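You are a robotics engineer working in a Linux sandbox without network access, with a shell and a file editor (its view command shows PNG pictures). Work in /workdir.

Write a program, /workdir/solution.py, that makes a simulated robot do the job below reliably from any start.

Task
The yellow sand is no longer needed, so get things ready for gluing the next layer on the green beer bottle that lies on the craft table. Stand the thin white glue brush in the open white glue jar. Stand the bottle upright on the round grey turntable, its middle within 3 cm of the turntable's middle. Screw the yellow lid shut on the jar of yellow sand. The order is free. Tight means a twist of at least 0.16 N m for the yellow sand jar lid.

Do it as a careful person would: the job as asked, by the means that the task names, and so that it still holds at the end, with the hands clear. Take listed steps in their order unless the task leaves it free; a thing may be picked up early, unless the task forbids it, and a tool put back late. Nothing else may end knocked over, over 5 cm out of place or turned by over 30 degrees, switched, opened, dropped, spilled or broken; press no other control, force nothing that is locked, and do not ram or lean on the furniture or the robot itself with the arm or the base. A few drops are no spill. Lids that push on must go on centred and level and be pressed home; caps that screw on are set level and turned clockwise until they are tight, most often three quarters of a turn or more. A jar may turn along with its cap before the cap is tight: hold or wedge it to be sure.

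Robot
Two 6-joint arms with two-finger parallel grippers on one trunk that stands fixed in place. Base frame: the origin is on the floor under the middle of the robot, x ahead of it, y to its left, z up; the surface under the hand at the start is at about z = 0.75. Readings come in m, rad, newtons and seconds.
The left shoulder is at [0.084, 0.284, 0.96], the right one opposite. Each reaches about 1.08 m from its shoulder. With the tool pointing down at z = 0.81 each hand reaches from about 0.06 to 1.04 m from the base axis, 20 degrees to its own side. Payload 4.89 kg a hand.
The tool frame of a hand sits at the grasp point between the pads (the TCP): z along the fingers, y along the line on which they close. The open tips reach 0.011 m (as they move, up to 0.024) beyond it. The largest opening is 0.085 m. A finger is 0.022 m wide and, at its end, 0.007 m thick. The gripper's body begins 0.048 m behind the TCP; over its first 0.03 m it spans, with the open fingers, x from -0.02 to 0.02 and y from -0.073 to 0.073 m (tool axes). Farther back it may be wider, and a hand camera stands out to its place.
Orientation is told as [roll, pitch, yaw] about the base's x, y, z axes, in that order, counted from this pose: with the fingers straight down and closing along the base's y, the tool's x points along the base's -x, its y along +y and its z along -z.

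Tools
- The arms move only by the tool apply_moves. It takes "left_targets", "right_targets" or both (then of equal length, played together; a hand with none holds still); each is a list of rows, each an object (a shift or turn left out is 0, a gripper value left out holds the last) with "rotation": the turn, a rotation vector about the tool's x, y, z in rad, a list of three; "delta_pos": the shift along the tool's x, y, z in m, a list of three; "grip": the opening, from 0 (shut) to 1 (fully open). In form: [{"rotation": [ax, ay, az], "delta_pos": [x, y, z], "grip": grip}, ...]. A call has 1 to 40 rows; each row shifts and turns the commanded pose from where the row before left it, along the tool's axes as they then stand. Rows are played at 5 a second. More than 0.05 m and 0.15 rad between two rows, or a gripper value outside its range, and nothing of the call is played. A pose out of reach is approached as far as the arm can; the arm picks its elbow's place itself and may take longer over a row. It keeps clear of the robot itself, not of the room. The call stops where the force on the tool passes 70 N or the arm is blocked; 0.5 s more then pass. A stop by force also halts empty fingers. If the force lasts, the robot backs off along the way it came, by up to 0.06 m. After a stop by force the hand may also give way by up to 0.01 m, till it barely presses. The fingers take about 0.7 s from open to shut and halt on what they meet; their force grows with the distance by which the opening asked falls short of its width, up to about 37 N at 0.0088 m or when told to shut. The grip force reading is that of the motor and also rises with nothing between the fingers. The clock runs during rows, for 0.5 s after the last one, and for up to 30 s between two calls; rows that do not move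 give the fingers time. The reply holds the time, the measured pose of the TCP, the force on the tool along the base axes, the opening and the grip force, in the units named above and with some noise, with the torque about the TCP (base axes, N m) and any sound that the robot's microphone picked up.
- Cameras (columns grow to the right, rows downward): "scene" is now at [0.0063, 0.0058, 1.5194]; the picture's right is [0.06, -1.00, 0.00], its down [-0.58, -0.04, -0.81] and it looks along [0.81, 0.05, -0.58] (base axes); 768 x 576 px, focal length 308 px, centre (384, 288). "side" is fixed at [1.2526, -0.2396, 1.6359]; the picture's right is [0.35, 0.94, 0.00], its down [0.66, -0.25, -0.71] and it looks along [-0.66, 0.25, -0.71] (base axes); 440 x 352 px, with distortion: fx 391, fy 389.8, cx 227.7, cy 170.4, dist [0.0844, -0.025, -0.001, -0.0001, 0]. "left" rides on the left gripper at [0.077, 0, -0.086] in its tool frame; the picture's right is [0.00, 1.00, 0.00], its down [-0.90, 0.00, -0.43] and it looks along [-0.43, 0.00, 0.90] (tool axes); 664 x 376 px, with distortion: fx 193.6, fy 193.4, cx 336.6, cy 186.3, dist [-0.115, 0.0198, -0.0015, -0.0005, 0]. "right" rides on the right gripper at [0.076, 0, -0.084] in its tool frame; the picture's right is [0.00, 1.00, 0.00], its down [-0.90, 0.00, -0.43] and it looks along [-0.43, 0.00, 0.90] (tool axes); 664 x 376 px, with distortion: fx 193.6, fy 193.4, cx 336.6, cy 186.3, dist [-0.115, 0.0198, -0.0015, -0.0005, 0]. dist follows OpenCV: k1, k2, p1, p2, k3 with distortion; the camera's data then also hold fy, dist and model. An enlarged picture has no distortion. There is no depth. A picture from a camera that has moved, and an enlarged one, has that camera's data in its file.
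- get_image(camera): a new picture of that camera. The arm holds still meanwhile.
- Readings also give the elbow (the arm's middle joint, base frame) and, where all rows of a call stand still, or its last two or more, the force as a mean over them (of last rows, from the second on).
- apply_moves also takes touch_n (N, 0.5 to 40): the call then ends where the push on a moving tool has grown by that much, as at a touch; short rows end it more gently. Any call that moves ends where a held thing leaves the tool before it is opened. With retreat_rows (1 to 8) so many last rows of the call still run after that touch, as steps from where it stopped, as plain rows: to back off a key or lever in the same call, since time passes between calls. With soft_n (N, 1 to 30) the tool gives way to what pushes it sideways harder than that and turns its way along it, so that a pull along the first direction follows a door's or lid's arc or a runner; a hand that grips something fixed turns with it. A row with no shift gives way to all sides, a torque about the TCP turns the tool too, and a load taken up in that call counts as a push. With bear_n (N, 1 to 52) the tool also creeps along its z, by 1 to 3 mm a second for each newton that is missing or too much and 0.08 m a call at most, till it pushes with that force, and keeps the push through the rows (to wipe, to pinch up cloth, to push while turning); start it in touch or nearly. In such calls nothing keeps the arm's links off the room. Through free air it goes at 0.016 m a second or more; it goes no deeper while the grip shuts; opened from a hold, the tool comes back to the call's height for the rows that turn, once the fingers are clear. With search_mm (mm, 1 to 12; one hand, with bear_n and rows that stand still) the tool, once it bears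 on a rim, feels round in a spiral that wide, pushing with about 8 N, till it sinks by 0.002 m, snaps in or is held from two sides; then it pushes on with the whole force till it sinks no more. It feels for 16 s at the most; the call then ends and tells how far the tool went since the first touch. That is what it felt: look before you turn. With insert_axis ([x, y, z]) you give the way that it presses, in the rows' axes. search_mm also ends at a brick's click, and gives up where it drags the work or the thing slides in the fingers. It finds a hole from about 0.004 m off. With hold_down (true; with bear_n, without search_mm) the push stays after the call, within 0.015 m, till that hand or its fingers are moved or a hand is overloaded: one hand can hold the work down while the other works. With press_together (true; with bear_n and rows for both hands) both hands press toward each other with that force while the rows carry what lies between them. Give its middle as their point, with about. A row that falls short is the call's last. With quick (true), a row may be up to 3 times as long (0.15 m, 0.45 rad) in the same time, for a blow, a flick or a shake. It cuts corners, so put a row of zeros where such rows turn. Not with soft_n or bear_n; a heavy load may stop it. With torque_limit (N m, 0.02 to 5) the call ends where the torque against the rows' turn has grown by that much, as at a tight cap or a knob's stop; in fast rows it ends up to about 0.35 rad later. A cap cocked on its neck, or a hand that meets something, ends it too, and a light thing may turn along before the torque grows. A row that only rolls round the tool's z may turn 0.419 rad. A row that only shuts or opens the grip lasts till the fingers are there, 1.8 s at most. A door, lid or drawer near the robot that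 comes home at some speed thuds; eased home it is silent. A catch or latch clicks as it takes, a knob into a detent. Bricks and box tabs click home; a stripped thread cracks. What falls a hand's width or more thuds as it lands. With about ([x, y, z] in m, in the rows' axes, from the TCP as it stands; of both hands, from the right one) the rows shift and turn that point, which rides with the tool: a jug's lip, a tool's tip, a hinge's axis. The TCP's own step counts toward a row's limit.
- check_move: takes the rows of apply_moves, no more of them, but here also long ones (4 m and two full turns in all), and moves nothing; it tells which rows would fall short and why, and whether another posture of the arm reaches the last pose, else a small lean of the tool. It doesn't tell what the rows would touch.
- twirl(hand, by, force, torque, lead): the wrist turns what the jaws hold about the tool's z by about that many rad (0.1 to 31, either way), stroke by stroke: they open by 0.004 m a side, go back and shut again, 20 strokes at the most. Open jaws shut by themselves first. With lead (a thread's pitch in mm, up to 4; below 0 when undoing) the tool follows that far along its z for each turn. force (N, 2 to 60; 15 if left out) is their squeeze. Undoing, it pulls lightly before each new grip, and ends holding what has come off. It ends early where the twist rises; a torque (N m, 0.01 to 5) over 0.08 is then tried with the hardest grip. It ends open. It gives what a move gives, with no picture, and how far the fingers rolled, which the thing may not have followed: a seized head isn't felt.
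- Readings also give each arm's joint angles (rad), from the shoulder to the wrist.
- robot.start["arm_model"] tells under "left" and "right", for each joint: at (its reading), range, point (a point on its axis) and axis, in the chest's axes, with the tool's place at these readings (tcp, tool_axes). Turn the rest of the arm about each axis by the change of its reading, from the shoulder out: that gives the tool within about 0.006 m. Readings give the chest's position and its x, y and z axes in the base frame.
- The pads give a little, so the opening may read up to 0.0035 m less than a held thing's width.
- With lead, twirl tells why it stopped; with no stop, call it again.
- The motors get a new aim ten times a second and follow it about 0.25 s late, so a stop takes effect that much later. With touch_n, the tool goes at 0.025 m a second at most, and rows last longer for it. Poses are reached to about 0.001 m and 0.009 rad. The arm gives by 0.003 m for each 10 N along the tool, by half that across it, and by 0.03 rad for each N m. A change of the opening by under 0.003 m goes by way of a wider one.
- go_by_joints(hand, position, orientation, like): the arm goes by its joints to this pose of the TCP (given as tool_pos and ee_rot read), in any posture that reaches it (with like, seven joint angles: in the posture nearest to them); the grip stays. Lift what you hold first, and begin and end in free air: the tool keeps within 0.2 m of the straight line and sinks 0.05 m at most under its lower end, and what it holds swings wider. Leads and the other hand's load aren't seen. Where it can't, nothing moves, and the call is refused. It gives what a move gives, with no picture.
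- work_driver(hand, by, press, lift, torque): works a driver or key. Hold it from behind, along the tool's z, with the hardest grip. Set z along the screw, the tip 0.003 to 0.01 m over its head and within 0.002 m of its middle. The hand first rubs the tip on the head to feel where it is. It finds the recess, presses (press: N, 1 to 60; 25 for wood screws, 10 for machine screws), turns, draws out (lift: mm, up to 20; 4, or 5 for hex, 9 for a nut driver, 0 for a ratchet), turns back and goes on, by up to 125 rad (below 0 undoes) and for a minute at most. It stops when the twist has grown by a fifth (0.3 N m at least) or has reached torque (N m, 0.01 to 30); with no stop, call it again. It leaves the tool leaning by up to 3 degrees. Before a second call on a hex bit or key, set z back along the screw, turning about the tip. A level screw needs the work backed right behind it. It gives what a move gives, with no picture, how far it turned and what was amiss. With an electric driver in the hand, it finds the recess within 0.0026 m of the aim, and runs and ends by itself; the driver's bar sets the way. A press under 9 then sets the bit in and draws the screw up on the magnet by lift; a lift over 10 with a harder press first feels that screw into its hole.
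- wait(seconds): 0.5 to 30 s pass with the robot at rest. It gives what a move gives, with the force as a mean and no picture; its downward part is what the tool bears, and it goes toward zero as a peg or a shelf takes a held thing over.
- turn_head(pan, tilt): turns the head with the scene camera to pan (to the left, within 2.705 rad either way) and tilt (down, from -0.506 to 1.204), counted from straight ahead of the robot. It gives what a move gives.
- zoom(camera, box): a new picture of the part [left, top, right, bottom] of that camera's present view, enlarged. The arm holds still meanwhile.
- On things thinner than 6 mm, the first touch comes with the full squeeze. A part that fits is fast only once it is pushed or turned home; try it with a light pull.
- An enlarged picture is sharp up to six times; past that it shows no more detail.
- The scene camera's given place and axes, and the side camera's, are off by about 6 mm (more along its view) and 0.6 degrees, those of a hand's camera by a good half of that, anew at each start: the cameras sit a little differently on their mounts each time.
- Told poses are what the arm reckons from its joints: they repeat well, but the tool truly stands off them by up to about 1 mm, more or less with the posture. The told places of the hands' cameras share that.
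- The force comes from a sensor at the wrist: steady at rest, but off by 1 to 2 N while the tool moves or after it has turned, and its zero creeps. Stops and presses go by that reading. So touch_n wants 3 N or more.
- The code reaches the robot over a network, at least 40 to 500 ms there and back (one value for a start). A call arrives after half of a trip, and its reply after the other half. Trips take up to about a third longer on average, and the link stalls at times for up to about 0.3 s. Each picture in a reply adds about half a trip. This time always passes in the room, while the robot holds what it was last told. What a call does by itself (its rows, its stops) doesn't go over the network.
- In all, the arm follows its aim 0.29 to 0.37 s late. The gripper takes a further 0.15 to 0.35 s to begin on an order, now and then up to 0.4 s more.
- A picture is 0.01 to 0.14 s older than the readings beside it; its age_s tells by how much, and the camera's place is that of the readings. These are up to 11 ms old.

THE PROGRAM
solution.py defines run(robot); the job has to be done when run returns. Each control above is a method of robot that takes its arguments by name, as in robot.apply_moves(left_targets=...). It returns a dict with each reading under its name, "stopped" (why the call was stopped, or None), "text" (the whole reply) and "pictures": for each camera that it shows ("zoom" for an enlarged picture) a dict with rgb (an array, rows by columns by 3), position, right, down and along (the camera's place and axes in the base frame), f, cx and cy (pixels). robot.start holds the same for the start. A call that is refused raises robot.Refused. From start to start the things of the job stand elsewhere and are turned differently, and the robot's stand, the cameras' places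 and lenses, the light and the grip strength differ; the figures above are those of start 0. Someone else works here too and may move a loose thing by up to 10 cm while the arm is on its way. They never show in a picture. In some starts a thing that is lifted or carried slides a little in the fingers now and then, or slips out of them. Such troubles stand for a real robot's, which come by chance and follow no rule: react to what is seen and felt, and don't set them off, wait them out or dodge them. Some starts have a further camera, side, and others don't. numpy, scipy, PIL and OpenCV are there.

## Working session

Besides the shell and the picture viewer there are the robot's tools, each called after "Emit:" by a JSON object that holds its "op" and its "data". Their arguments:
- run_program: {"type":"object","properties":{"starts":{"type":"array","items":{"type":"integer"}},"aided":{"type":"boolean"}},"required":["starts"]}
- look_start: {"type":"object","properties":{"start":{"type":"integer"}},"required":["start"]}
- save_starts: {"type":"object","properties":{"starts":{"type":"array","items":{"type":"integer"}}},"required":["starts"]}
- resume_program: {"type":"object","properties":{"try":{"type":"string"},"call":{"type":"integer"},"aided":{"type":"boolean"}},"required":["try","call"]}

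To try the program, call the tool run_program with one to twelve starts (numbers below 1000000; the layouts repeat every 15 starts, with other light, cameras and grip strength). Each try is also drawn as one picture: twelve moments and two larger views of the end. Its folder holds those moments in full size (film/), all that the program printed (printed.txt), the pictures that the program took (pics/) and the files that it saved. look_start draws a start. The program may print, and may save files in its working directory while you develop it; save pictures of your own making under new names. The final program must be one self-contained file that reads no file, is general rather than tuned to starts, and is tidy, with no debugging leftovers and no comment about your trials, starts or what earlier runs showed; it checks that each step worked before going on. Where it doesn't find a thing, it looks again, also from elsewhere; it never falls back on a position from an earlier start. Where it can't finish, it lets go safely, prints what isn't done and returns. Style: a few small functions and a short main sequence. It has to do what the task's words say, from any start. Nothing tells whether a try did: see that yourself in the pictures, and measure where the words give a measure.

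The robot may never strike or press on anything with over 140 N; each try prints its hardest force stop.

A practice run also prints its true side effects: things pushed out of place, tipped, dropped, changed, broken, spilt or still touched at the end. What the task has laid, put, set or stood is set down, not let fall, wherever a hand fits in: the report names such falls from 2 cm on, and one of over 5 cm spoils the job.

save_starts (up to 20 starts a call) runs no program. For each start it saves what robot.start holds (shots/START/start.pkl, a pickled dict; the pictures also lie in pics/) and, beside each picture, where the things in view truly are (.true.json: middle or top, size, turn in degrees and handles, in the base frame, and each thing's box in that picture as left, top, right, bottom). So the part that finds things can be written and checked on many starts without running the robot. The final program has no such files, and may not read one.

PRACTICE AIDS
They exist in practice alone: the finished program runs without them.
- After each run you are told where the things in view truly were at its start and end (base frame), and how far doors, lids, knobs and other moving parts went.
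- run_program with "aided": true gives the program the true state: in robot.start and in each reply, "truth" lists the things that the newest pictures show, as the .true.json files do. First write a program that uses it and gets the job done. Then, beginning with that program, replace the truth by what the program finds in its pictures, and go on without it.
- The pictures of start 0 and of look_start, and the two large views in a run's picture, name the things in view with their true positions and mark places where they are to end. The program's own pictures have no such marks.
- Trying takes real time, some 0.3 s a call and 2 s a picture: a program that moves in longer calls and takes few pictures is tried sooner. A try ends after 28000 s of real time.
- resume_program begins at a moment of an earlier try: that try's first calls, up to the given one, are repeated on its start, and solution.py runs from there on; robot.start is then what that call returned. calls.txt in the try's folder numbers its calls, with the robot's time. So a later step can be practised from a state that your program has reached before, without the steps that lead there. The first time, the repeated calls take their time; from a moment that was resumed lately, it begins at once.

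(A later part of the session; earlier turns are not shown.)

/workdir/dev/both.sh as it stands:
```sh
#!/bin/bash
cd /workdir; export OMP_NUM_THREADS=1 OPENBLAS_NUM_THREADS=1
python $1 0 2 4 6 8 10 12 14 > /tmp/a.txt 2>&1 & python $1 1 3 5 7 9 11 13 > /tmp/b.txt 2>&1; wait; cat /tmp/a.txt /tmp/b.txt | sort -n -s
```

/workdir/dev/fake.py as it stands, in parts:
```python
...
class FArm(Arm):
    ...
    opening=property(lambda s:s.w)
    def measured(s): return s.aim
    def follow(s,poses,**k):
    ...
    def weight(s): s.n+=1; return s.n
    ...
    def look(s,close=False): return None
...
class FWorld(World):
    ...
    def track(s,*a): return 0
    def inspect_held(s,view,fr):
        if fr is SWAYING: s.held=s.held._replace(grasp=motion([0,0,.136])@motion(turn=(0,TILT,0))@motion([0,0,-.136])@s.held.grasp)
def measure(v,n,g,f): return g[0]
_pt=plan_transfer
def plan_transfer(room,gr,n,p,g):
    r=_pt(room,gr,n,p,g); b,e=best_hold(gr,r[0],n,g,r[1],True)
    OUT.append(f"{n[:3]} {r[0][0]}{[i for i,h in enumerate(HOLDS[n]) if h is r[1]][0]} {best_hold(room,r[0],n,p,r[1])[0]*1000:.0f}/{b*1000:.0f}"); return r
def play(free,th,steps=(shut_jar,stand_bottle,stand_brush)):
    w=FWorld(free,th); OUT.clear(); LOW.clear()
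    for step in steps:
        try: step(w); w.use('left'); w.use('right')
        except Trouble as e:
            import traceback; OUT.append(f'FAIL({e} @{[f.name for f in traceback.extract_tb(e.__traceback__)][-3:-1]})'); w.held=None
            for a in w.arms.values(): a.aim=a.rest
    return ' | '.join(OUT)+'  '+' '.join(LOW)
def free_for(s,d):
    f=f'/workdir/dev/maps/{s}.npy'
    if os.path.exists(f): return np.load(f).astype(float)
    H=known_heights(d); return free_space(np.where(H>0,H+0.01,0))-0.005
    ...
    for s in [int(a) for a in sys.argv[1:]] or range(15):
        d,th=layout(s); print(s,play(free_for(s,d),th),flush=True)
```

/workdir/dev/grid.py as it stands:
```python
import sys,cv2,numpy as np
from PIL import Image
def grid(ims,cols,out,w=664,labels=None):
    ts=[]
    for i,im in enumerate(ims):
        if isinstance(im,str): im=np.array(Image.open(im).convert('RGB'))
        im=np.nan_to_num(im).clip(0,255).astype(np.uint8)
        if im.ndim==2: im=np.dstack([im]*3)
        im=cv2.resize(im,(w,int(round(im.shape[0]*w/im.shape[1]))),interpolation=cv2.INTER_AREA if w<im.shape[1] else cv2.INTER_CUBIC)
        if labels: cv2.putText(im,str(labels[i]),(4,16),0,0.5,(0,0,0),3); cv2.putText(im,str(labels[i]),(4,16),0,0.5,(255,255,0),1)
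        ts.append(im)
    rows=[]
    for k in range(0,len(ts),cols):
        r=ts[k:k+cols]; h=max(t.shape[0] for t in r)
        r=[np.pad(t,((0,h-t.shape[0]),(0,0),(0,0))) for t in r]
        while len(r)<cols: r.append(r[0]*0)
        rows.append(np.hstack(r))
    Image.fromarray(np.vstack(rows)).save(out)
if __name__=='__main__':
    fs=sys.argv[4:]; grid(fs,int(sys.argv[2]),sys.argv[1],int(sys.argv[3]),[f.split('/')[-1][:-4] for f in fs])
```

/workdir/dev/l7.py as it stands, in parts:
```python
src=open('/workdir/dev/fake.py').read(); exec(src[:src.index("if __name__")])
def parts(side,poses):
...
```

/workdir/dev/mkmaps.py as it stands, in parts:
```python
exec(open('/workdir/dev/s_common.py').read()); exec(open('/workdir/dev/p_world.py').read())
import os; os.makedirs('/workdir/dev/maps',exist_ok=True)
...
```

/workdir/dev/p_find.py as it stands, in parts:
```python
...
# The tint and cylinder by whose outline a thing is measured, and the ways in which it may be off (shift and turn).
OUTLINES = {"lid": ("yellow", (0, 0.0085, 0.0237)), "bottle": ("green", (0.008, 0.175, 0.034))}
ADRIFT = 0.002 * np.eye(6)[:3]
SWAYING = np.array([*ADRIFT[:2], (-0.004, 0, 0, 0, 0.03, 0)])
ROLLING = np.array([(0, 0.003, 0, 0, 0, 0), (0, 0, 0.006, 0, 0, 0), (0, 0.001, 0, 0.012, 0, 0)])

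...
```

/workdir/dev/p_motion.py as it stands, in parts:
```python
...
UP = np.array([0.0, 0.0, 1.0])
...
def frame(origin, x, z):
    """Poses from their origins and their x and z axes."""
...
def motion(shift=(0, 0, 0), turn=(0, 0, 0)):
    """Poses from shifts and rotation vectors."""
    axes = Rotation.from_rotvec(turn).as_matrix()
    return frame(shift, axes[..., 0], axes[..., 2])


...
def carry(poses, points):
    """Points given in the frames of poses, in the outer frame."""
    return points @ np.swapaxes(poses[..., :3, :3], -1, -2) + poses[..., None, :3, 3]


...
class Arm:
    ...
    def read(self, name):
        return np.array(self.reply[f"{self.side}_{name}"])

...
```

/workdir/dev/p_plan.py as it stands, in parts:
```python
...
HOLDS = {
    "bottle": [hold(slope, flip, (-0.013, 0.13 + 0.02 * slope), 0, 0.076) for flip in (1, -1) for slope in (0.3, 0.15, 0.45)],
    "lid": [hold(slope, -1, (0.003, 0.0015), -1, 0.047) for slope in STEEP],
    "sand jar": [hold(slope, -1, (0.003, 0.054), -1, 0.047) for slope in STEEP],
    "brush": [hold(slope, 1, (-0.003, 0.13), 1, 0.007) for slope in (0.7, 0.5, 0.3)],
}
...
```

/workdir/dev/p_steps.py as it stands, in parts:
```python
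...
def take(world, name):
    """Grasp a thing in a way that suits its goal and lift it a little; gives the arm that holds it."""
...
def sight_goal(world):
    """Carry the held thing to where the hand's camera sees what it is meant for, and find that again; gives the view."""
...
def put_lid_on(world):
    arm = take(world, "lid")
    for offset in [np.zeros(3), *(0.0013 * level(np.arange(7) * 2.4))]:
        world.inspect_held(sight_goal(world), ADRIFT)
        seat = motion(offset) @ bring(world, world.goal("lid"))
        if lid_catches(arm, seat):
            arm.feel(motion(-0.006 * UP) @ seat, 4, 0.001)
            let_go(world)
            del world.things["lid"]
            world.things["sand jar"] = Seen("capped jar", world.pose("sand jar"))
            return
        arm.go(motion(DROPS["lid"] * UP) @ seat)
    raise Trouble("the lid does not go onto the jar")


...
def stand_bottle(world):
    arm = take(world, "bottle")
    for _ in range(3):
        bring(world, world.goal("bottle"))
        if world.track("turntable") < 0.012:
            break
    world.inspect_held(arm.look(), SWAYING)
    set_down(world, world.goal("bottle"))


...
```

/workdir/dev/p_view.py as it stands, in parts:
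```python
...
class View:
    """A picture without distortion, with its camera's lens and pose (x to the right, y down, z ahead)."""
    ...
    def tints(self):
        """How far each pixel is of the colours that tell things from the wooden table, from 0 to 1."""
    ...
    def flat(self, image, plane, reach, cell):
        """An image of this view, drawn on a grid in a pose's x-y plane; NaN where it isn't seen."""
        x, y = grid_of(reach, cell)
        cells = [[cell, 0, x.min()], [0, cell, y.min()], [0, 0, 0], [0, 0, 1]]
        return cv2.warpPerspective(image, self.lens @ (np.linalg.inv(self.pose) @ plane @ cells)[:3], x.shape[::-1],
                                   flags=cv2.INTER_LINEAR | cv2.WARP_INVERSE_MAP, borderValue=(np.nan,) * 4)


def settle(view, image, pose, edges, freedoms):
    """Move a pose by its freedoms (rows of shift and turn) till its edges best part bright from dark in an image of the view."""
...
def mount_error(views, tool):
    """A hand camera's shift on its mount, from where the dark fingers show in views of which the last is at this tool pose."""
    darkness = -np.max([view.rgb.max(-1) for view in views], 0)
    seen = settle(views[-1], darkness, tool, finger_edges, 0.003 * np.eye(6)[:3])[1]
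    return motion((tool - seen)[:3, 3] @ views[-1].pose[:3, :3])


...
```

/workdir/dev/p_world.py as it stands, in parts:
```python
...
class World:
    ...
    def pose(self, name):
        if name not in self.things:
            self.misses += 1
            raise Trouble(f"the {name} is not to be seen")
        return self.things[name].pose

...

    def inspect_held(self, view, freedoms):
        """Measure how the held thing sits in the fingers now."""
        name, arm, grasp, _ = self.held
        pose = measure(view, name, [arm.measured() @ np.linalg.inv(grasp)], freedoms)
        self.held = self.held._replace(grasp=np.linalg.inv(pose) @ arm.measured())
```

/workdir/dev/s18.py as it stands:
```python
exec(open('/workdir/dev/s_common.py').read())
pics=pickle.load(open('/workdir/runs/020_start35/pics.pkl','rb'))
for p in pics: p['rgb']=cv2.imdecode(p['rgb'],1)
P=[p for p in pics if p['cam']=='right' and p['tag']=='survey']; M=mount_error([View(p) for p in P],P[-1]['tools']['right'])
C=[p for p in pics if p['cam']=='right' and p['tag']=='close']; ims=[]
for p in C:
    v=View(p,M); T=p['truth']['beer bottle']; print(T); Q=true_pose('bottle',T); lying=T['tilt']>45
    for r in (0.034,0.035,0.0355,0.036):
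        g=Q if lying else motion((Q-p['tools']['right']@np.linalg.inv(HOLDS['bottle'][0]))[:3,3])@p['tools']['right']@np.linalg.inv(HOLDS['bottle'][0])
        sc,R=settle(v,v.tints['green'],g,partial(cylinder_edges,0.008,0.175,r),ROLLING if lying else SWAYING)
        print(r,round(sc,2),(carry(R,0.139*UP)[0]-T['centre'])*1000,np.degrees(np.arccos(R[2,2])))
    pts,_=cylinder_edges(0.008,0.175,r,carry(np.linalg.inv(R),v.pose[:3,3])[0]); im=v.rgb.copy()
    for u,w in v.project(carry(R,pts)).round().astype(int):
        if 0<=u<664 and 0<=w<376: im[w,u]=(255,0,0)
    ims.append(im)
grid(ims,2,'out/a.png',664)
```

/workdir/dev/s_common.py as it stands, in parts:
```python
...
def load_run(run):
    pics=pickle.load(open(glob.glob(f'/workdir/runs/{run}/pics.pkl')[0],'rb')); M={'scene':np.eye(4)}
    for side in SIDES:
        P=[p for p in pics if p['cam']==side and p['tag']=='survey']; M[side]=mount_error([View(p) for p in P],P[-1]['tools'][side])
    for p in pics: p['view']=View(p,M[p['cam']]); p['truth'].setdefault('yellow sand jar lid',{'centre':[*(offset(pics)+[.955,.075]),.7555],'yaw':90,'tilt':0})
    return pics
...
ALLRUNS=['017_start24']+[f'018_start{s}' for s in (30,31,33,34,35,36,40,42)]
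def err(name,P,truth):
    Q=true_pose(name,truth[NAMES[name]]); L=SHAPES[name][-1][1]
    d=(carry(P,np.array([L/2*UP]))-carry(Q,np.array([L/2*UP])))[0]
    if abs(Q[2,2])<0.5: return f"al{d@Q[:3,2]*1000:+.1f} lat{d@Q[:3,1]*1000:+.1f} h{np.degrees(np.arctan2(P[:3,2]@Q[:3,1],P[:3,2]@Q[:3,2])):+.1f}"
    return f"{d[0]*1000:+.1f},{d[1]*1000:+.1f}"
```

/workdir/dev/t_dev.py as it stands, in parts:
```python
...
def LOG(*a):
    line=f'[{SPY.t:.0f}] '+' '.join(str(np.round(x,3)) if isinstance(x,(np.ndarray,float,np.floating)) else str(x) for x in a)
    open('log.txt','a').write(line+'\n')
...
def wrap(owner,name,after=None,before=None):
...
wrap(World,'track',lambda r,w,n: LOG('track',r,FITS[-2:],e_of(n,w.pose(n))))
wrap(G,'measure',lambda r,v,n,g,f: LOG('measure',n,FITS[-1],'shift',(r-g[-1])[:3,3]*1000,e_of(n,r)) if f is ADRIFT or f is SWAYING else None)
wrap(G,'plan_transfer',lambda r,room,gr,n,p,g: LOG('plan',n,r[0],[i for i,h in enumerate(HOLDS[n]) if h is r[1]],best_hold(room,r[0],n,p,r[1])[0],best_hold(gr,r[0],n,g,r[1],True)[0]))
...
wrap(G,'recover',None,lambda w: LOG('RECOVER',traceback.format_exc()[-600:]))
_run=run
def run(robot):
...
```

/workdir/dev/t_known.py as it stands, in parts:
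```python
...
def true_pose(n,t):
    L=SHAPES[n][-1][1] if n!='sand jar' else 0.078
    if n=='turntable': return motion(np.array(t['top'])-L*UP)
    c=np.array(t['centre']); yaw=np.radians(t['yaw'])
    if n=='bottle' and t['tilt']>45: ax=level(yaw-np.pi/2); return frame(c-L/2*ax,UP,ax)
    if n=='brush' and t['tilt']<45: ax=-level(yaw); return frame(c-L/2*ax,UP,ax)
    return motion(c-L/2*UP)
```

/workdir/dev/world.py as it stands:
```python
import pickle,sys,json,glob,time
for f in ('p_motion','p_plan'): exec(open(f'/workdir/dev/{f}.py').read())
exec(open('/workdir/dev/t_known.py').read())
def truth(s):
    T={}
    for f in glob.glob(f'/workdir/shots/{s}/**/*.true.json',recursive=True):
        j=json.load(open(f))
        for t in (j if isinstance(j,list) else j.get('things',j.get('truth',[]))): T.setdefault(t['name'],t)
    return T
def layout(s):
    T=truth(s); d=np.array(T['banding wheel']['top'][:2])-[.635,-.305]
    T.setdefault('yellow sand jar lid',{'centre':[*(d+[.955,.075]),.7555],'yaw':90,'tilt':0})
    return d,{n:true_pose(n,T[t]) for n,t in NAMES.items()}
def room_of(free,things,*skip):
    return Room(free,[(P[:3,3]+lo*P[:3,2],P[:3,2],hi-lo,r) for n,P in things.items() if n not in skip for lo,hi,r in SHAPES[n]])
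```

View /workdir/out/a.png

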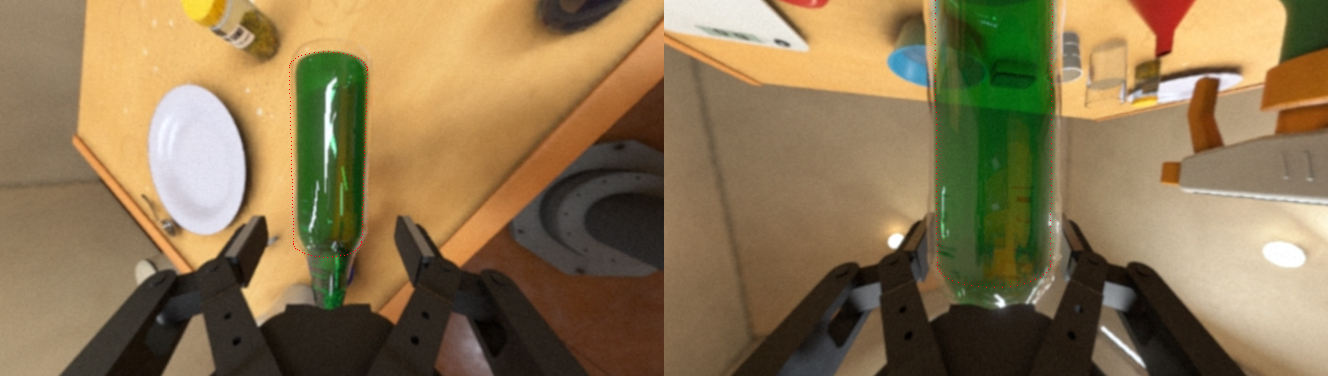

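```bash
cd /workdir; sed -i 's/for r in (0.034,0.035,0.0355,0.036)/for r in (0.031,0.032,0.0325,0.033)/' dev/s18.py; python dev/s18.py; cat > dev/s19.py <<'E'
exec(open('/workdir/dev/s_common.py').read())
for run in ALLRUNS[1:]:
    pics=load_run(run); C=[p for p in pics if p['tag']=='inspect bottle'][:1]
    for p in C:
        v=p['view']; Q=true_pose('bottle',p['truth']['beer bottle']); out=[]
        for r in (0.031,0.032,0.033,0.034):
            sc,P=settle(v,v.tints['green'],Q@motion([0,0.005,-0.015]),partial(cylinder_edges,0.008,0.175,r),ROLLING); out.append(f"{sc*100:.0f}({err('bottle',P,p['truth'])})")
        print(run[9:],*out)
E
python dev/s19.py
```

```text
{'name': 'beer bottle', 'centre': [0.614, 0.24, 0.787], 'size': [0.077, 0.077, 0.278], 'yaw': -148.0, 'tilt': 90, 'foot_top_z': [0.742, 0.833]}
0.031 0.37 [0.563 1.054 0.   ] 90.0
0.032 0.42 [1.17 2.06 0.  ] 90.0
0.0325 0.55 [1.923 2.676 0.   ] 90.0
0.033 0.64 [1.96  2.969 0.   ] 90.0
{'name': 'beer bottle', 'centre': [0.635, -0.304, 0.983], 'size': [0.077, 0.077, 0.278], 'yaw': 148.0, 'tilt': 5, 'foot_top_z': [0.84, 1.127]}
0.031 0.32 [-2.202 -1.718 -0.493] 6.041415561743812
0.032 0.31 [ 6.718  1.236 -0.134] 1.1110279084015497
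0.0325 0.32 [ 7.637  1.656 -0.397] 1.8564635474038251
0.033 0.32 [ 8.402  2.003 -0.262] 2.594671237750208
30 37(al-1.7 lat+0.1 h-0.4) 47(al-1.1 lat+3.4 h+0.5) 66(al-0.4 lat+2.2 h+0.0) 38(al-0.3 lat+3.2 h-0.2)
31 38(al+1.8 lat+0.9 h+0.3) 48(al+2.6 lat-2.5 h-0.8) 62(al+3.0 lat-1.7 h-0.3) 38(al+3.5 lat-1.0 h-0.7)
33 42(al-0.0 lat+0.8 h+1.0) 56(al+0.9 lat-2.4 h-0.2) 56(al+1.5 lat-1.6 h+0.3) 34(al+2.1 lat-2.9 h+0.7)
34 40(al-1.9 lat+1.3 h+0.2) 49(al-0.7 lat-2.3 h-1.0) 63(al-0.4 lat-1.2 h-0.5) 40(al-0.0 lat-0.5 h-0.9)
36 40(al+0.2 lat-0.0 h+0.3) 56(al+0.9 lat-1.5 h+0.3) 54(al+1.7 lat-2.5 h-0.1) 37(al+2.6 lat-3.6 h+0.3)
40 41(al-1.3 lat+2.4 h+0.7) 54(al+0.0 lat-0.4 h-0.1) 55(al+0.4 lat+0.1 h+0.1) 37(al+0.6 lat+1.1 h-0.2)
```

```bash
cd /workdir; cat > dev/s20.py <<'E'
exec(open('/workdir/dev/s_common.py').read())
pics=pickle.load(open('/workdir/runs/020_start35/pics.pkl','rb'))
for p in pics: p['rgb']=cv2.imdecode(p['rgb'],1)
P=[p for p in pics if p['cam']=='right' and p['tag']=='survey']; M=mount_error([View(p) for p in P],P[-1]['tools']['right'])
p=[p for p in pics if p['cam']=='right' and p['tag']=='close'][-1]; v=View(p,M); T=p['truth']['beer bottle']
g=p['tools']['right']@np.linalg.inv(HOLDS['bottle'][0]); print('true centre in nominal frame',carry(np.linalg.inv(g),np.array(T['centre'])),'eye',carry(np.linalg.inv(g),v.pose[:3,3]))
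pl=g@frame(0.12*UP,UP,np.array([1.,0,0])); ims=[]
for im in (v.rgb,v.tints['green']*255):
    F=np.nan_to_num(v.flat(im,pl,np.array([0.13,0.05]),0.0003)); ims.append(F)
for i in range(0,F.shape[1],33):
    c=F[:,i]>128; 
    if c.any(): w=np.nonzero(c)[0]; print(f'z={0.12+(i-F.shape[1]//2)*0.0003:.3f} {(w[0]-F.shape[0]//2)*0.3:.1f} {(w[-1]-F.shape[0]//2)*0.3:.1f} half {(w[-1]-w[0]+1)*0.15:.1f}',end=' | ')
grid(ims,2,'out/a.png',867)
E
python dev/s20.py
```

```text
true centre in nominal frame [[ 0.001 -0.     0.122]] eye [[ 0.11  -0.003  0.092]]
z=0.020 -23.4 29.4 half 26.6 | z=0.030 -24.0 29.4 half 26.8 | z=0.040 -30.0 29.1 half 29.7 | z=0.050 -31.8 30.6 half 31.3 | z=0.059 -32.4 31.8 half 32.2 | z=0.069 -31.8 31.5 half 31.8 | z=0.079 -32.7 30.9 half 31.9 | z=0.089 -33.3 30.9 half 32.2 | z=0.099 -33.6 31.5 half 32.7 | z=0.109 -34.2 30.6 half 32.5 | z=0.119 -34.8 30.0 half 32.5 | z=0.129 -33.6 28.5 half 31.2 | z=0.139 -33.3 29.1 half 31.3 | z=0.148 -35.1 28.8 half 32.1 | z=0.158 -32.1 27.9 half 30.1 | z=0.168 -28.2 18.9 half 23.7 | z=0.178 -24.6 14.1 half 19.5 | 
```

View /workdir/out/a.png

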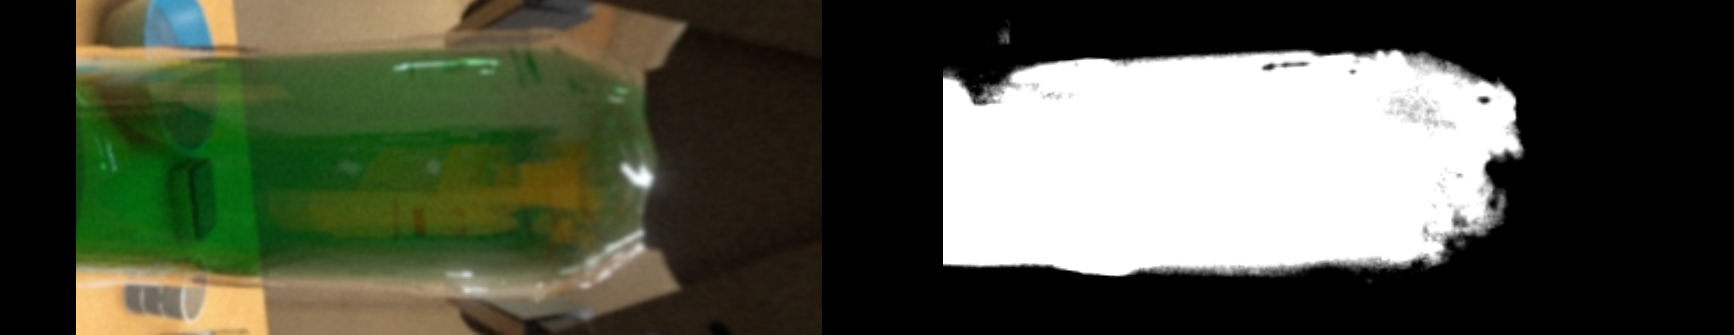

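```bash
cd /workdir; python - <<'E'
s=open('dev/p_find.py').read()
s=s.replace('(0.008, 0.175, 0.034)','(0.008, 0.17, 0.0327)').replace('SWAYING = np.array([*ADRIFT[:2], (-0.004, 0, 0, 0, 0.03, 0)])\n','')
open('dev/p_find.py','w').write(s)
s=open('dev/p_steps.py').read()
s=s.replace('    world.inspect_held(arm.look(), SWAYING)\n','').replace('    arm = take(world, "bottle")','    take(world, "bottle")').replace('world.inspect_held(sight_goal(world), ADRIFT)','world.inspect_held(sight_goal(world))')
open('dev/p_steps.py','w').write(s)
s=open('dev/p_world.py').read()
s=s.replace('def inspect_held(self, view, freedoms)','def inspect_held(self, view)').replace('np.linalg.inv(grasp)], freedoms)','np.linalg.inv(grasp)], ADRIFT)')
open('dev/p_world.py','w').write(s)
s=open('dev/p_plan.py').read()
s=s.replace('0.13 + 0.02 * slope','0.118')
open('dev/p_plan.py','w').write(s)
s=open('dev/t_dev.py').read()
s=s.replace(' or f is SWAYING','').replace("_run=run","""def post_take(arm,w,n):
    if n=='bottle':
        arm.weight(); F,Q=arm.read('force'),arm.read('torque'); P=arm.aim@np.linalg.inv(w.held.grasp)
        LOG('lifted',F,Q,'com z',((arm.aim[:3,3]+np.cross(F,Q)/(F@F))-P[:3,3])@P[:3,2],arm.read('grasp_force'),arm.opening)
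wrap(G,'take',post_take)
_run=run""")
open('dev/t_dev.py','w').write(s)
s=open('dev/fake.py').read()
a=s.index('    def inspect_held'); b=s.index('def measure')
s=s[:a]+'    def inspect_held(s,view): pass\n'+s[b:]
s=s.replace("print(s,play(free_for(s,d),th),flush=True)","print(s,play(free_for(s,d),th,[globals()[k] for k in os.environ.get('STEPS','shut_jar stand_bottle stand_brush').split()]),flush=True)").replace("/{b*1000:.0f}\")","/{b*1000:.0f} az{np.degrees(np.arctan2(e[1,2],e[0,2])):.0f}\")")
open('dev/fake.py','w').write(s)
E
STEPS=stand_bottle dev/both.sh dev/fake.py; dev/build.sh
```

```text
  File "/workdir/dev/fake.py", line 33
    def follow(s,poses,**k):
IndentationError: unexpected indent
  File "/workdir/dev/fake.py", line 33
    def follow(s,poses,**k):
IndentationError: unexpected indent
1064 ../solution.py
```

```bash
cd /workdir; python - <<'E'
s=open('dev/fake.py').read()
a=s.index('    def inspect_held(s,view): pass\n')+len('    def inspect_held(s,view): pass\n'); b=s.index('def measure(v,n')
open('dev/fake.py','w').write(s[:a]+s[b:])
E
STEPS=stand_bottle dev/both.sh dev/fake.py
```

```text
0 bot r1 16/43 az18  
1 bot r0 62/49 az24 | FAIL(no clear way for the right hand @['park', 'travel'])  carry_to<bring:9 park<use:-1000
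2 bot r0 70/42 az24  
3 bot r0 60/43 az18  
4 bot r0 17/49 az24 | FAIL(no clear way for the right hand @['park', 'travel'])  carry_to<bring:9 park<use:-1000
5 bot r0 16/43 az18  
6 bot r0 60/43 az18  
7 bot r0 70/42 az24 | FAIL(no clear way for the right hand @['park', 'travel'])  carry_to<bring:9 park<use:-1000
8 bot r0 70/42 az24  
9 bot r0 55/40 az12  
10 bot r0 63/49 az24 | FAIL(no clear way for the right hand @['park', 'travel'])  carry_to<bring:9 park<use:-1000
11 bot r0 63/42 az24  
12 bot r2 22/42 az18  carry_to<bring:9
13 bot r0 70/42 az24  
14 bot r0 63/42 az24  
```

```bash
cd /workdir; ls; ls dev; cat dev/build.sh; cat dev/p_motion.py
```

```text
dev
out
pics
runs
shots
solution.py
start0
base.py
both.sh
build.sh
c1.py
c2.py
c3.py
fake.py
grid.py
kin_check.py
l1.py
l2.py
l3.py
l4.py
l5.py
l6.py
l7.py
l8.py
l9.py
maps
mkmaps.py
mont.py
old_p_find.py
old_p_motion.py
old_p_plan.py
old_p_steps.py
p_find.py
p_motion.py
p_plan.py
p_steps.py
p_view.py
p_world.py
s1.py
s10.py
s11.py
s12.py
s13.py
s14.py
s15.py
s16.py
s17.py
s18.py
s19.py
s2.py
s20.py
s3.py
s4.py
s5.py
s6.py
s7.py
s8.py
s9.py
s_common.py
show.py
t1.py
t2.py
t_common.py
t_dev.py
t_known.py
t_lid.py
t_lid2.py
t_lid3.py
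t_lid4.py
t_phys.py
t_reach.py
t_spy.py
t_survey.py
t_world.py
truth.py
v1.py
v2.py
v3.py
world.py
#!/bin/bash
cd /workdir/dev
P="p_motion.py p_view.py p_find.py p_plan.py p_world.py p_steps.py"
if [ "$1" = final ]; then cat $P | grep -v '^ *LOG(' > ../solution.py; else cat $P t_known.py t_spy.py ${2:-} t_dev.py > ../solution.py; fi
python -c "import ast;ast.parse(open('/workdir/solution.py').read())"; wc -l ../solution.py
"""Craft table: screw the sand jar shut, stand the bottle on the turntable, stand the brush in the glue jar."""
from collections import Counter, namedtuple
from contextlib import suppress
from functools import cached_property, partial
from itertools import product

import cv2
import numpy as np
from scipy import ndimage
from scipy.spatial.transform import Rotation

UP = np.array([0.0, 0.0, 1.0])
TABLE = 0.75
AREA = np.array([[0.3, -0.9], [1.3, 0.9]])
CELL = 0.01
CELLS = [np.arange(low, high, CELL) for low, high in AREA.T]
SIDES = {"left": 1, "right": -1}
UPPER_ARM, FOREARM, WRIST_SIDE, WRIST_OUT, HAND = 0.425, 0.392, 0.134, 0.1, 0.242
FULL_OPENING = 0.085
NO_BALLS = np.zeros((0, 4))
ALL_ROUND = np.radians(np.arange(0, 360, 6))

# Each thing is round about its own z axis: cylinders (from, to, radius), counted from its foot.
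SHAPES = {
    "bottle": [(0, 0.175, 0.038), (0.175, 0.21, 0.028), (0.21, 0.278, 0.019)],
    "turntable": [(0, 0.062, 0.09)],
    "sand jar": [(0, 0.084, 0.024)],
    "lid": [(0, 0.011, 0.024)],
    "glue jar": [(0, 0.093, 0.034)],
    "brush": [(0, 0.183, 0.004)],
}


class Trouble(Exception):
    """A step did not work out."""


# ---------------------------------------------------------------- geometry

def unit(v):
    return v / np.linalg.norm(v, axis=-1, keepdims=True)


def dot(a, b):
    return (a * b).sum(-1)


def level(angle):
    """The horizontal direction with this heading."""
    return np.stack([np.cos(angle), np.sin(angle), np.zeros_like(angle)], -1)


def frame(origin, x, z):
    """Poses from their origins and their x and z axes."""
    origin, x, z = np.broadcast_arrays(origin, x, z)
    poses = np.zeros(origin.shape[:-1] + (4, 4))
    poses[..., :3, :] = np.stack([x, np.cross(z, x), z, origin], -1)
    poses[..., 3, 3] = 1
    return poses


def motion(shift=(0, 0, 0), turn=(0, 0, 0)):
    """Poses from shifts and rotation vectors."""
    axes = Rotation.from_rotvec(turn).as_matrix()
    return frame(shift, axes[..., 0], axes[..., 2])


def spun(pose, angles):
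    """A pose turned about its own z axis."""
    return pose @ frame(0, level(angles), UP)


def carry(poses, points):
    """Points given in the frames of poses, in the outer frame."""
    return points @ np.swapaxes(poses[..., :3, :3], -1, -2) + poses[..., None, :3, 3]


def turn_between(a, b):
    return Rotation.from_matrix(a[:3, :3].T @ b[:3, :3]).as_rotvec()


def straight(a, b, step=0.02, turn_step=0.08):
    """Poses on the straight way from pose a to pose b."""
    turn, shift = turn_between(a, b), b[:3, 3] - a[:3, 3]
    count = int(max(np.linalg.norm(shift) / step, np.linalg.norm(turn) / turn_step)) + 1
    share = np.arange(1, count + 1)[:, None] / count
    return motion(shift * share) @ a @ motion(turn=turn * share)


def tip_reach(opening):
    """How far the fingertips stand beyond the TCP."""
    return 0.024 - 0.013 * (opening / FULL_OPENING) ** 2.6


# ---------------------------------------------------------------- the arm's shape and reach

def arm_plane(side, places, ways):
    """For TCP places and finger directions: the arm's base, its plane's axes and its middle wrist axis."""
    base = np.array([0.06, 0.42 * SIDES[side], 0.96])
    x, y, _ = np.moveaxis(places - HAND * ways - base, -1, 0)
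    out = level(np.arctan2(y, x) + SIDES[side] * np.arcsin(np.minimum(WRIST_SIDE / np.hypot(x, y), 1)))
    across = np.cross(UP, out)
    return base, out, across, unit(np.cross(ways, across))


def rolled(side, places, ways, rolls):
    """Tool poses from TCP places, finger directions and angles of the last joint."""
    return spun(frame(places, -arm_plane(side, places, ways)[3], ways), rolls)


def roll_of(side, poses):
    axis = arm_plane(side, poses[..., :3, 3], poses[..., :3, 2])[3]
    return np.arctan2(dot(axis, poses[..., :3, 1]), -dot(axis, poses[..., :3, 0]))


def arm_balls(side, poses):
    """Centres and radii of balls that cover the arm's links, and whether it reaches the poses."""
    places, ways = poses[..., :3, 3], poses[..., :3, 2]
    base, out, across, axis = arm_plane(side, places, ways)
    inward = -SIDES[side] * across
    wrist = places - HAND * ways - WRIST_OUT * axis
    end = wrist - WRIST_SIDE * inward
    span = np.linalg.norm(end - base, axis=-1)
    bend = np.arccos(np.clip((span**2 + UPPER_ARM**2 - FOREARM**2) / (2 * span * UPPER_ARM), -1, 1))
    rise = (np.arcsin((end[..., 2] - base[2]) / span) + bend)[..., None]
    elbow = base + UPPER_ARM * (np.cos(rise) * out + np.sin(rise) * UP)
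    kink = np.arctan2(axis[..., 2], dot(axis, out)) - np.arctan2((end - elbow)[..., 2], dot(end - elbow, out))
    reached = ((0.18 < span) & (span < UPPER_ARM + FOREARM - 0.006) & (dot(end - base, out) > 0.13) & (wrist[..., 0] > 0.24)
               & (kink < 3.1) & (abs(dot(ways, across)) < 0.87) & (dot(ways, out) > -0.6) & (abs(roll_of(side, poses)) < 2.97))
    links = [(elbow + 0.15 * inward, elbow - 0.02 * inward, 0.065, 4), (elbow, end, 0.045, 9),
             (end - 0.03 * inward, wrist, 0.045, 5), (wrist - 0.03 * axis, wrist + WRIST_OUT * axis, 0.045, 4)]
    centres = np.concatenate([np.linspace(a, b, count, axis=-2) for a, b, _, count in links], -2)
    return centres, np.concatenate([[radius] * count for _, _, radius, count in links]), reached


def hand_balls(opening):
    """Balls (x, y, z, radius in the tool frame) that cover the hand's body, and balls that cover its fingers."""
    half, tip = opening / 2, tip_reach(opening)
    body = [(0, 0, -0.075, 0.027), (0.083, 0, -0.098, 0.024), (-0.043, 0, -0.11, 0.024)]
    body += [(0, 0, -z, 0.043) for z in np.arange(0.115, 0.28, 0.04)]
    knuckles = (half + 0.012, tip - 0.05), (0.035 + half / 2, -0.06), (0.05, -0.085)
    body += [(0, sign * y, z, 0.017) for sign in (-1, 1) for y, z in knuckles]
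    fingers = [(x, sign * (half + 0.004), tip - z, 0.006) for x, sign, z in product((-0.006, 0.006), (-1, 1), (0.005, 0.02, 0.035))]
    return np.array(body), np.array(fingers)


def free_space(heights):
    """A grid of distances from what stands on the area's cells, up to these heights."""
    return ndimage.distance_transform_edt(TABLE + np.arange(0, 0.5, CELL) >= heights[..., None]) * CELL - CELL / 2


class Room:
    """The free space over the table: a grid of distances from the clutter, and cylinders (foot, axis, length, radius)."""

    def __init__(self, free, cylinders=()):
        self.free, self.cylinders = free, list(cylinders)

    def plus(self, cylinders):
        return Room(self.free, self.cylinders + cylinders)

    def gap(self, points):
        """Distances from points to the nearest thing, the table top aside."""
        cells = (points - [*AREA[0], TABLE]) / CELL
        gap = ndimage.map_coordinates(self.free, np.moveaxis(cells, -1, 0), order=1, mode="nearest")
        for foot, axis, length, radius in self.cylinders:
            along = (points - foot) @ axis
            aside = np.sqrt(abs(dot(points - foot, points - foot) - along**2))
            gap = np.minimum(gap, np.hypot(np.maximum(aside - radius, 0), along - along.clip(0, length)))
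        return gap

    def clearance(self, side, paths, opening, load=NO_BALLS):
        """The least distance of arm, hand and load from things along each path; -1 where the arm can't follow it."""
        centres, radii, reached = arm_balls(side, paths)
        least = (self.gap(centres) - radii).min(-1)
        body, fingers = hand_balls(opening)
        for balls, keep_off_table in ((body, True), (np.vstack([fingers, load]), False)):
            centres = carry(paths, balls[:, :3])
            gaps = self.gap(centres) - balls[:, 3]
            if keep_off_table:
                gaps = np.minimum(gaps, 2 * (centres[..., 2] - balls[:, 3] - TABLE))
            least = np.minimum(least, gaps.min(-1))
        return np.where(reached, least, -1).min(-1)


def sweep(side, a, b):
    """Poses from a to b that turn the last joint the way its range allows."""
    roll_a, roll_b = roll_of(side, a), roll_of(side, b)
    bend = np.arccos(np.clip(a[:3, 2] @ b[:3, 2], -1, 1))
    count = int(max(np.linalg.norm(b[:3, 3] - a[:3, 3]) / 0.02, (abs(roll_b - roll_a) + bend) / 0.07)) + 1
    share = np.arange(1, count + 1) / count
    between = a + (b - a) * share[:, None, None]
    return rolled(side, between[:, :3, 3], unit(between[:, :3, 2]), roll_a + (roll_b - roll_a) * share)


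def raised(side, pose, height, pull):
    """The pose lifted to a height and drawn toward the shoulder by a share of that lift."""
    lift = height - pose[2, 3]
    return motion(lift * (UP - pull * arm_plane(side, pose[:3, 3], pose[:3, 2])[1])) @ pose


def best_route(room, side, a, b, opening, load=NO_BALLS):
    """The lowest roomy way from pose a up, over and down to pose b, as (clearance, poses)."""
    routes = []
    for lift, pull in product((0.0, 0.04, 0.08, 0.13, 0.19, 0.26), (0.0, 0.5, 1.2)):
        over_a, over_b = (raised(side, pose, max(a[2, 3], b[2, 3]) + lift, pull) for pose in (a, b))
        legs = straight(a, over_a), sweep(side, over_a, over_b), straight(over_b, b)
        gaps = [room.clearance(side, leg, opening, load) for leg in legs]
        merit = min(*gaps, 0.04) + 0.5 * min(gaps[1], 0.06) - 0.02 * lift - 0.001 * pull
        routes.append((merit, min(gaps), np.concatenate(legs)))
    return max(routes, key=lambda route: route[0])[1:]


# ---------------------------------------------------------------- moving a hand

class Arm:
    """One arm: its commanded pose, its readings and the mount error of its camera."""

    def __init__(self, robot, side):
        self.robot, self.side = robot, side
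        self.reply = robot.start
        self.aim = self.measured()
        self.rest = rolled(side, np.array([0.52, 0.66 * SIDES[side], 1.2]), -UP, 0)
        self.mount = np.eye(4)

    def read(self, name):
        return np.array(self.reply[f"{self.side}_{name}"])

    @property
    def opening(self):
        return float(self.read("width"))

    @property
    def parked(self):
        return abs(self.rest - self.aim).max() < 0.02

    def measured(self):
        turn = Rotation.from_euler("xyz", self.read("ee_rot")).as_matrix()
        return frame(self.read("tool_pos"), -turn[:, 0], -turn[:, 2])

    def play(self, rows, **options):
        """Play rows; tells why they were cut short, or None."""
        self.reply = self.robot.apply_moves(**{f"{self.side}_targets": rows}, **options)
        return self.reply["stopped"] or next((key for key in self.reply if "out of reach" in key), None)

    def follow(self, poses, **options):
        """Go through poses; tells why the hand stopped on the way, or None."""
        poses = np.concatenate([straight(a, b, 0.048, 0.145) for a, b in zip([self.aim, *poses], poses)])
        for first in range(0, len(poses), 40):
            rows = []
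            for pose in poses[first:first + 40]:
                shift = self.aim[:3, :3].T @ (pose[:3, 3] - self.aim[:3, 3])
                rows.append({"rotation": turn_between(self.aim, pose).tolist(), "delta_pos": shift.tolist()})
                self.aim = pose
            stop = self.play(rows, **options)
            if stop:
                self.aim = self.measured()
                return stop
            self.aim = frame(self.read("tool_pos"), self.aim[:3, 0], self.aim[:3, 2])
        return None

    def run(self, poses, **options):
        stop = self.follow(poses, **options)
        if stop:
            raise Trouble(f"the {self.side} hand was stopped ({stop})")

    def go(self, pose, step=0.015, **options):
        self.run(straight(self.aim, pose, step), **options)

    def feel(self, pose, force=4.0, step=0.002):
        """Go slowly toward a pose; True if something was touched on the way."""
        return bool(self.follow(straight(self.aim, pose, step), touch_n=force))

    def grip(self, opening):
        """Set the opening; gives the width at which the fingers came to rest."""
        self.play([{"grip": opening / FULL_OPENING}])
        return self.opening

    def twirl(self, **options):
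        """Turn what the fingers hold; tells why that ended early."""
        self.reply = self.robot.twirl(hand=self.side, **options)
        self.aim = self.measured()
        return self.reply["stopped"] or ""

    def weight(self):
        """The downward force on the hand, as a mean over a short rest."""
        self.play([{}] * 6)
        return -self.read("force")[2]

    def travel(self, room, pose, load=NO_BALLS):
        """Go to a pose by a way that keeps clear of the things on the table."""
        least, poses = best_route(room, self.side, self.aim, pose, self.opening, load)
        if least < min(0, room.clearance(self.side, self.aim[None], self.opening, load) - 0.002):
            raise Trouble(f"no clear way for the {self.side} hand")
        self.run(poses if len(load) else np.concatenate([poses[1:-1:2], poses[-1:]]))

    def park(self, room):
        if not self.parked:
            self.travel(room, self.rest)

    def look(self, close=False):
        if close:
            return View(self.robot.zoom(camera=self.side, box=[167, 80, 507, 272])["pictures"]["zoom"], self.mount)
        return View(self.robot.get_image(camera=self.side)["pictures"][self.side], self.mount)

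    def look_round(self, lean):
        """Views from a round flight over this arm's half of the table, with the fingers leaning ahead."""
        self.grip(FULL_OPENING)
        self.mount, views = np.eye(4), []
        for angle in (np.arange(12) + 0.5 + 2 * lean) * np.pi / 6:
            place = [0.69 + 0.25 * lean - 0.14 * np.sin(angle), SIDES[self.side] * (0.3 + 0.22 * np.cos(angle)), 1.16]
            self.run(straight(self.aim, motion(place, (0, np.pi - lean, 0)), 0.04, 0.12))
            views.append(self.look())
        self.mount = mount_error(views, self.measured())
        for view in views:
            view.pose = view.pose @ self.mount
        return views
```

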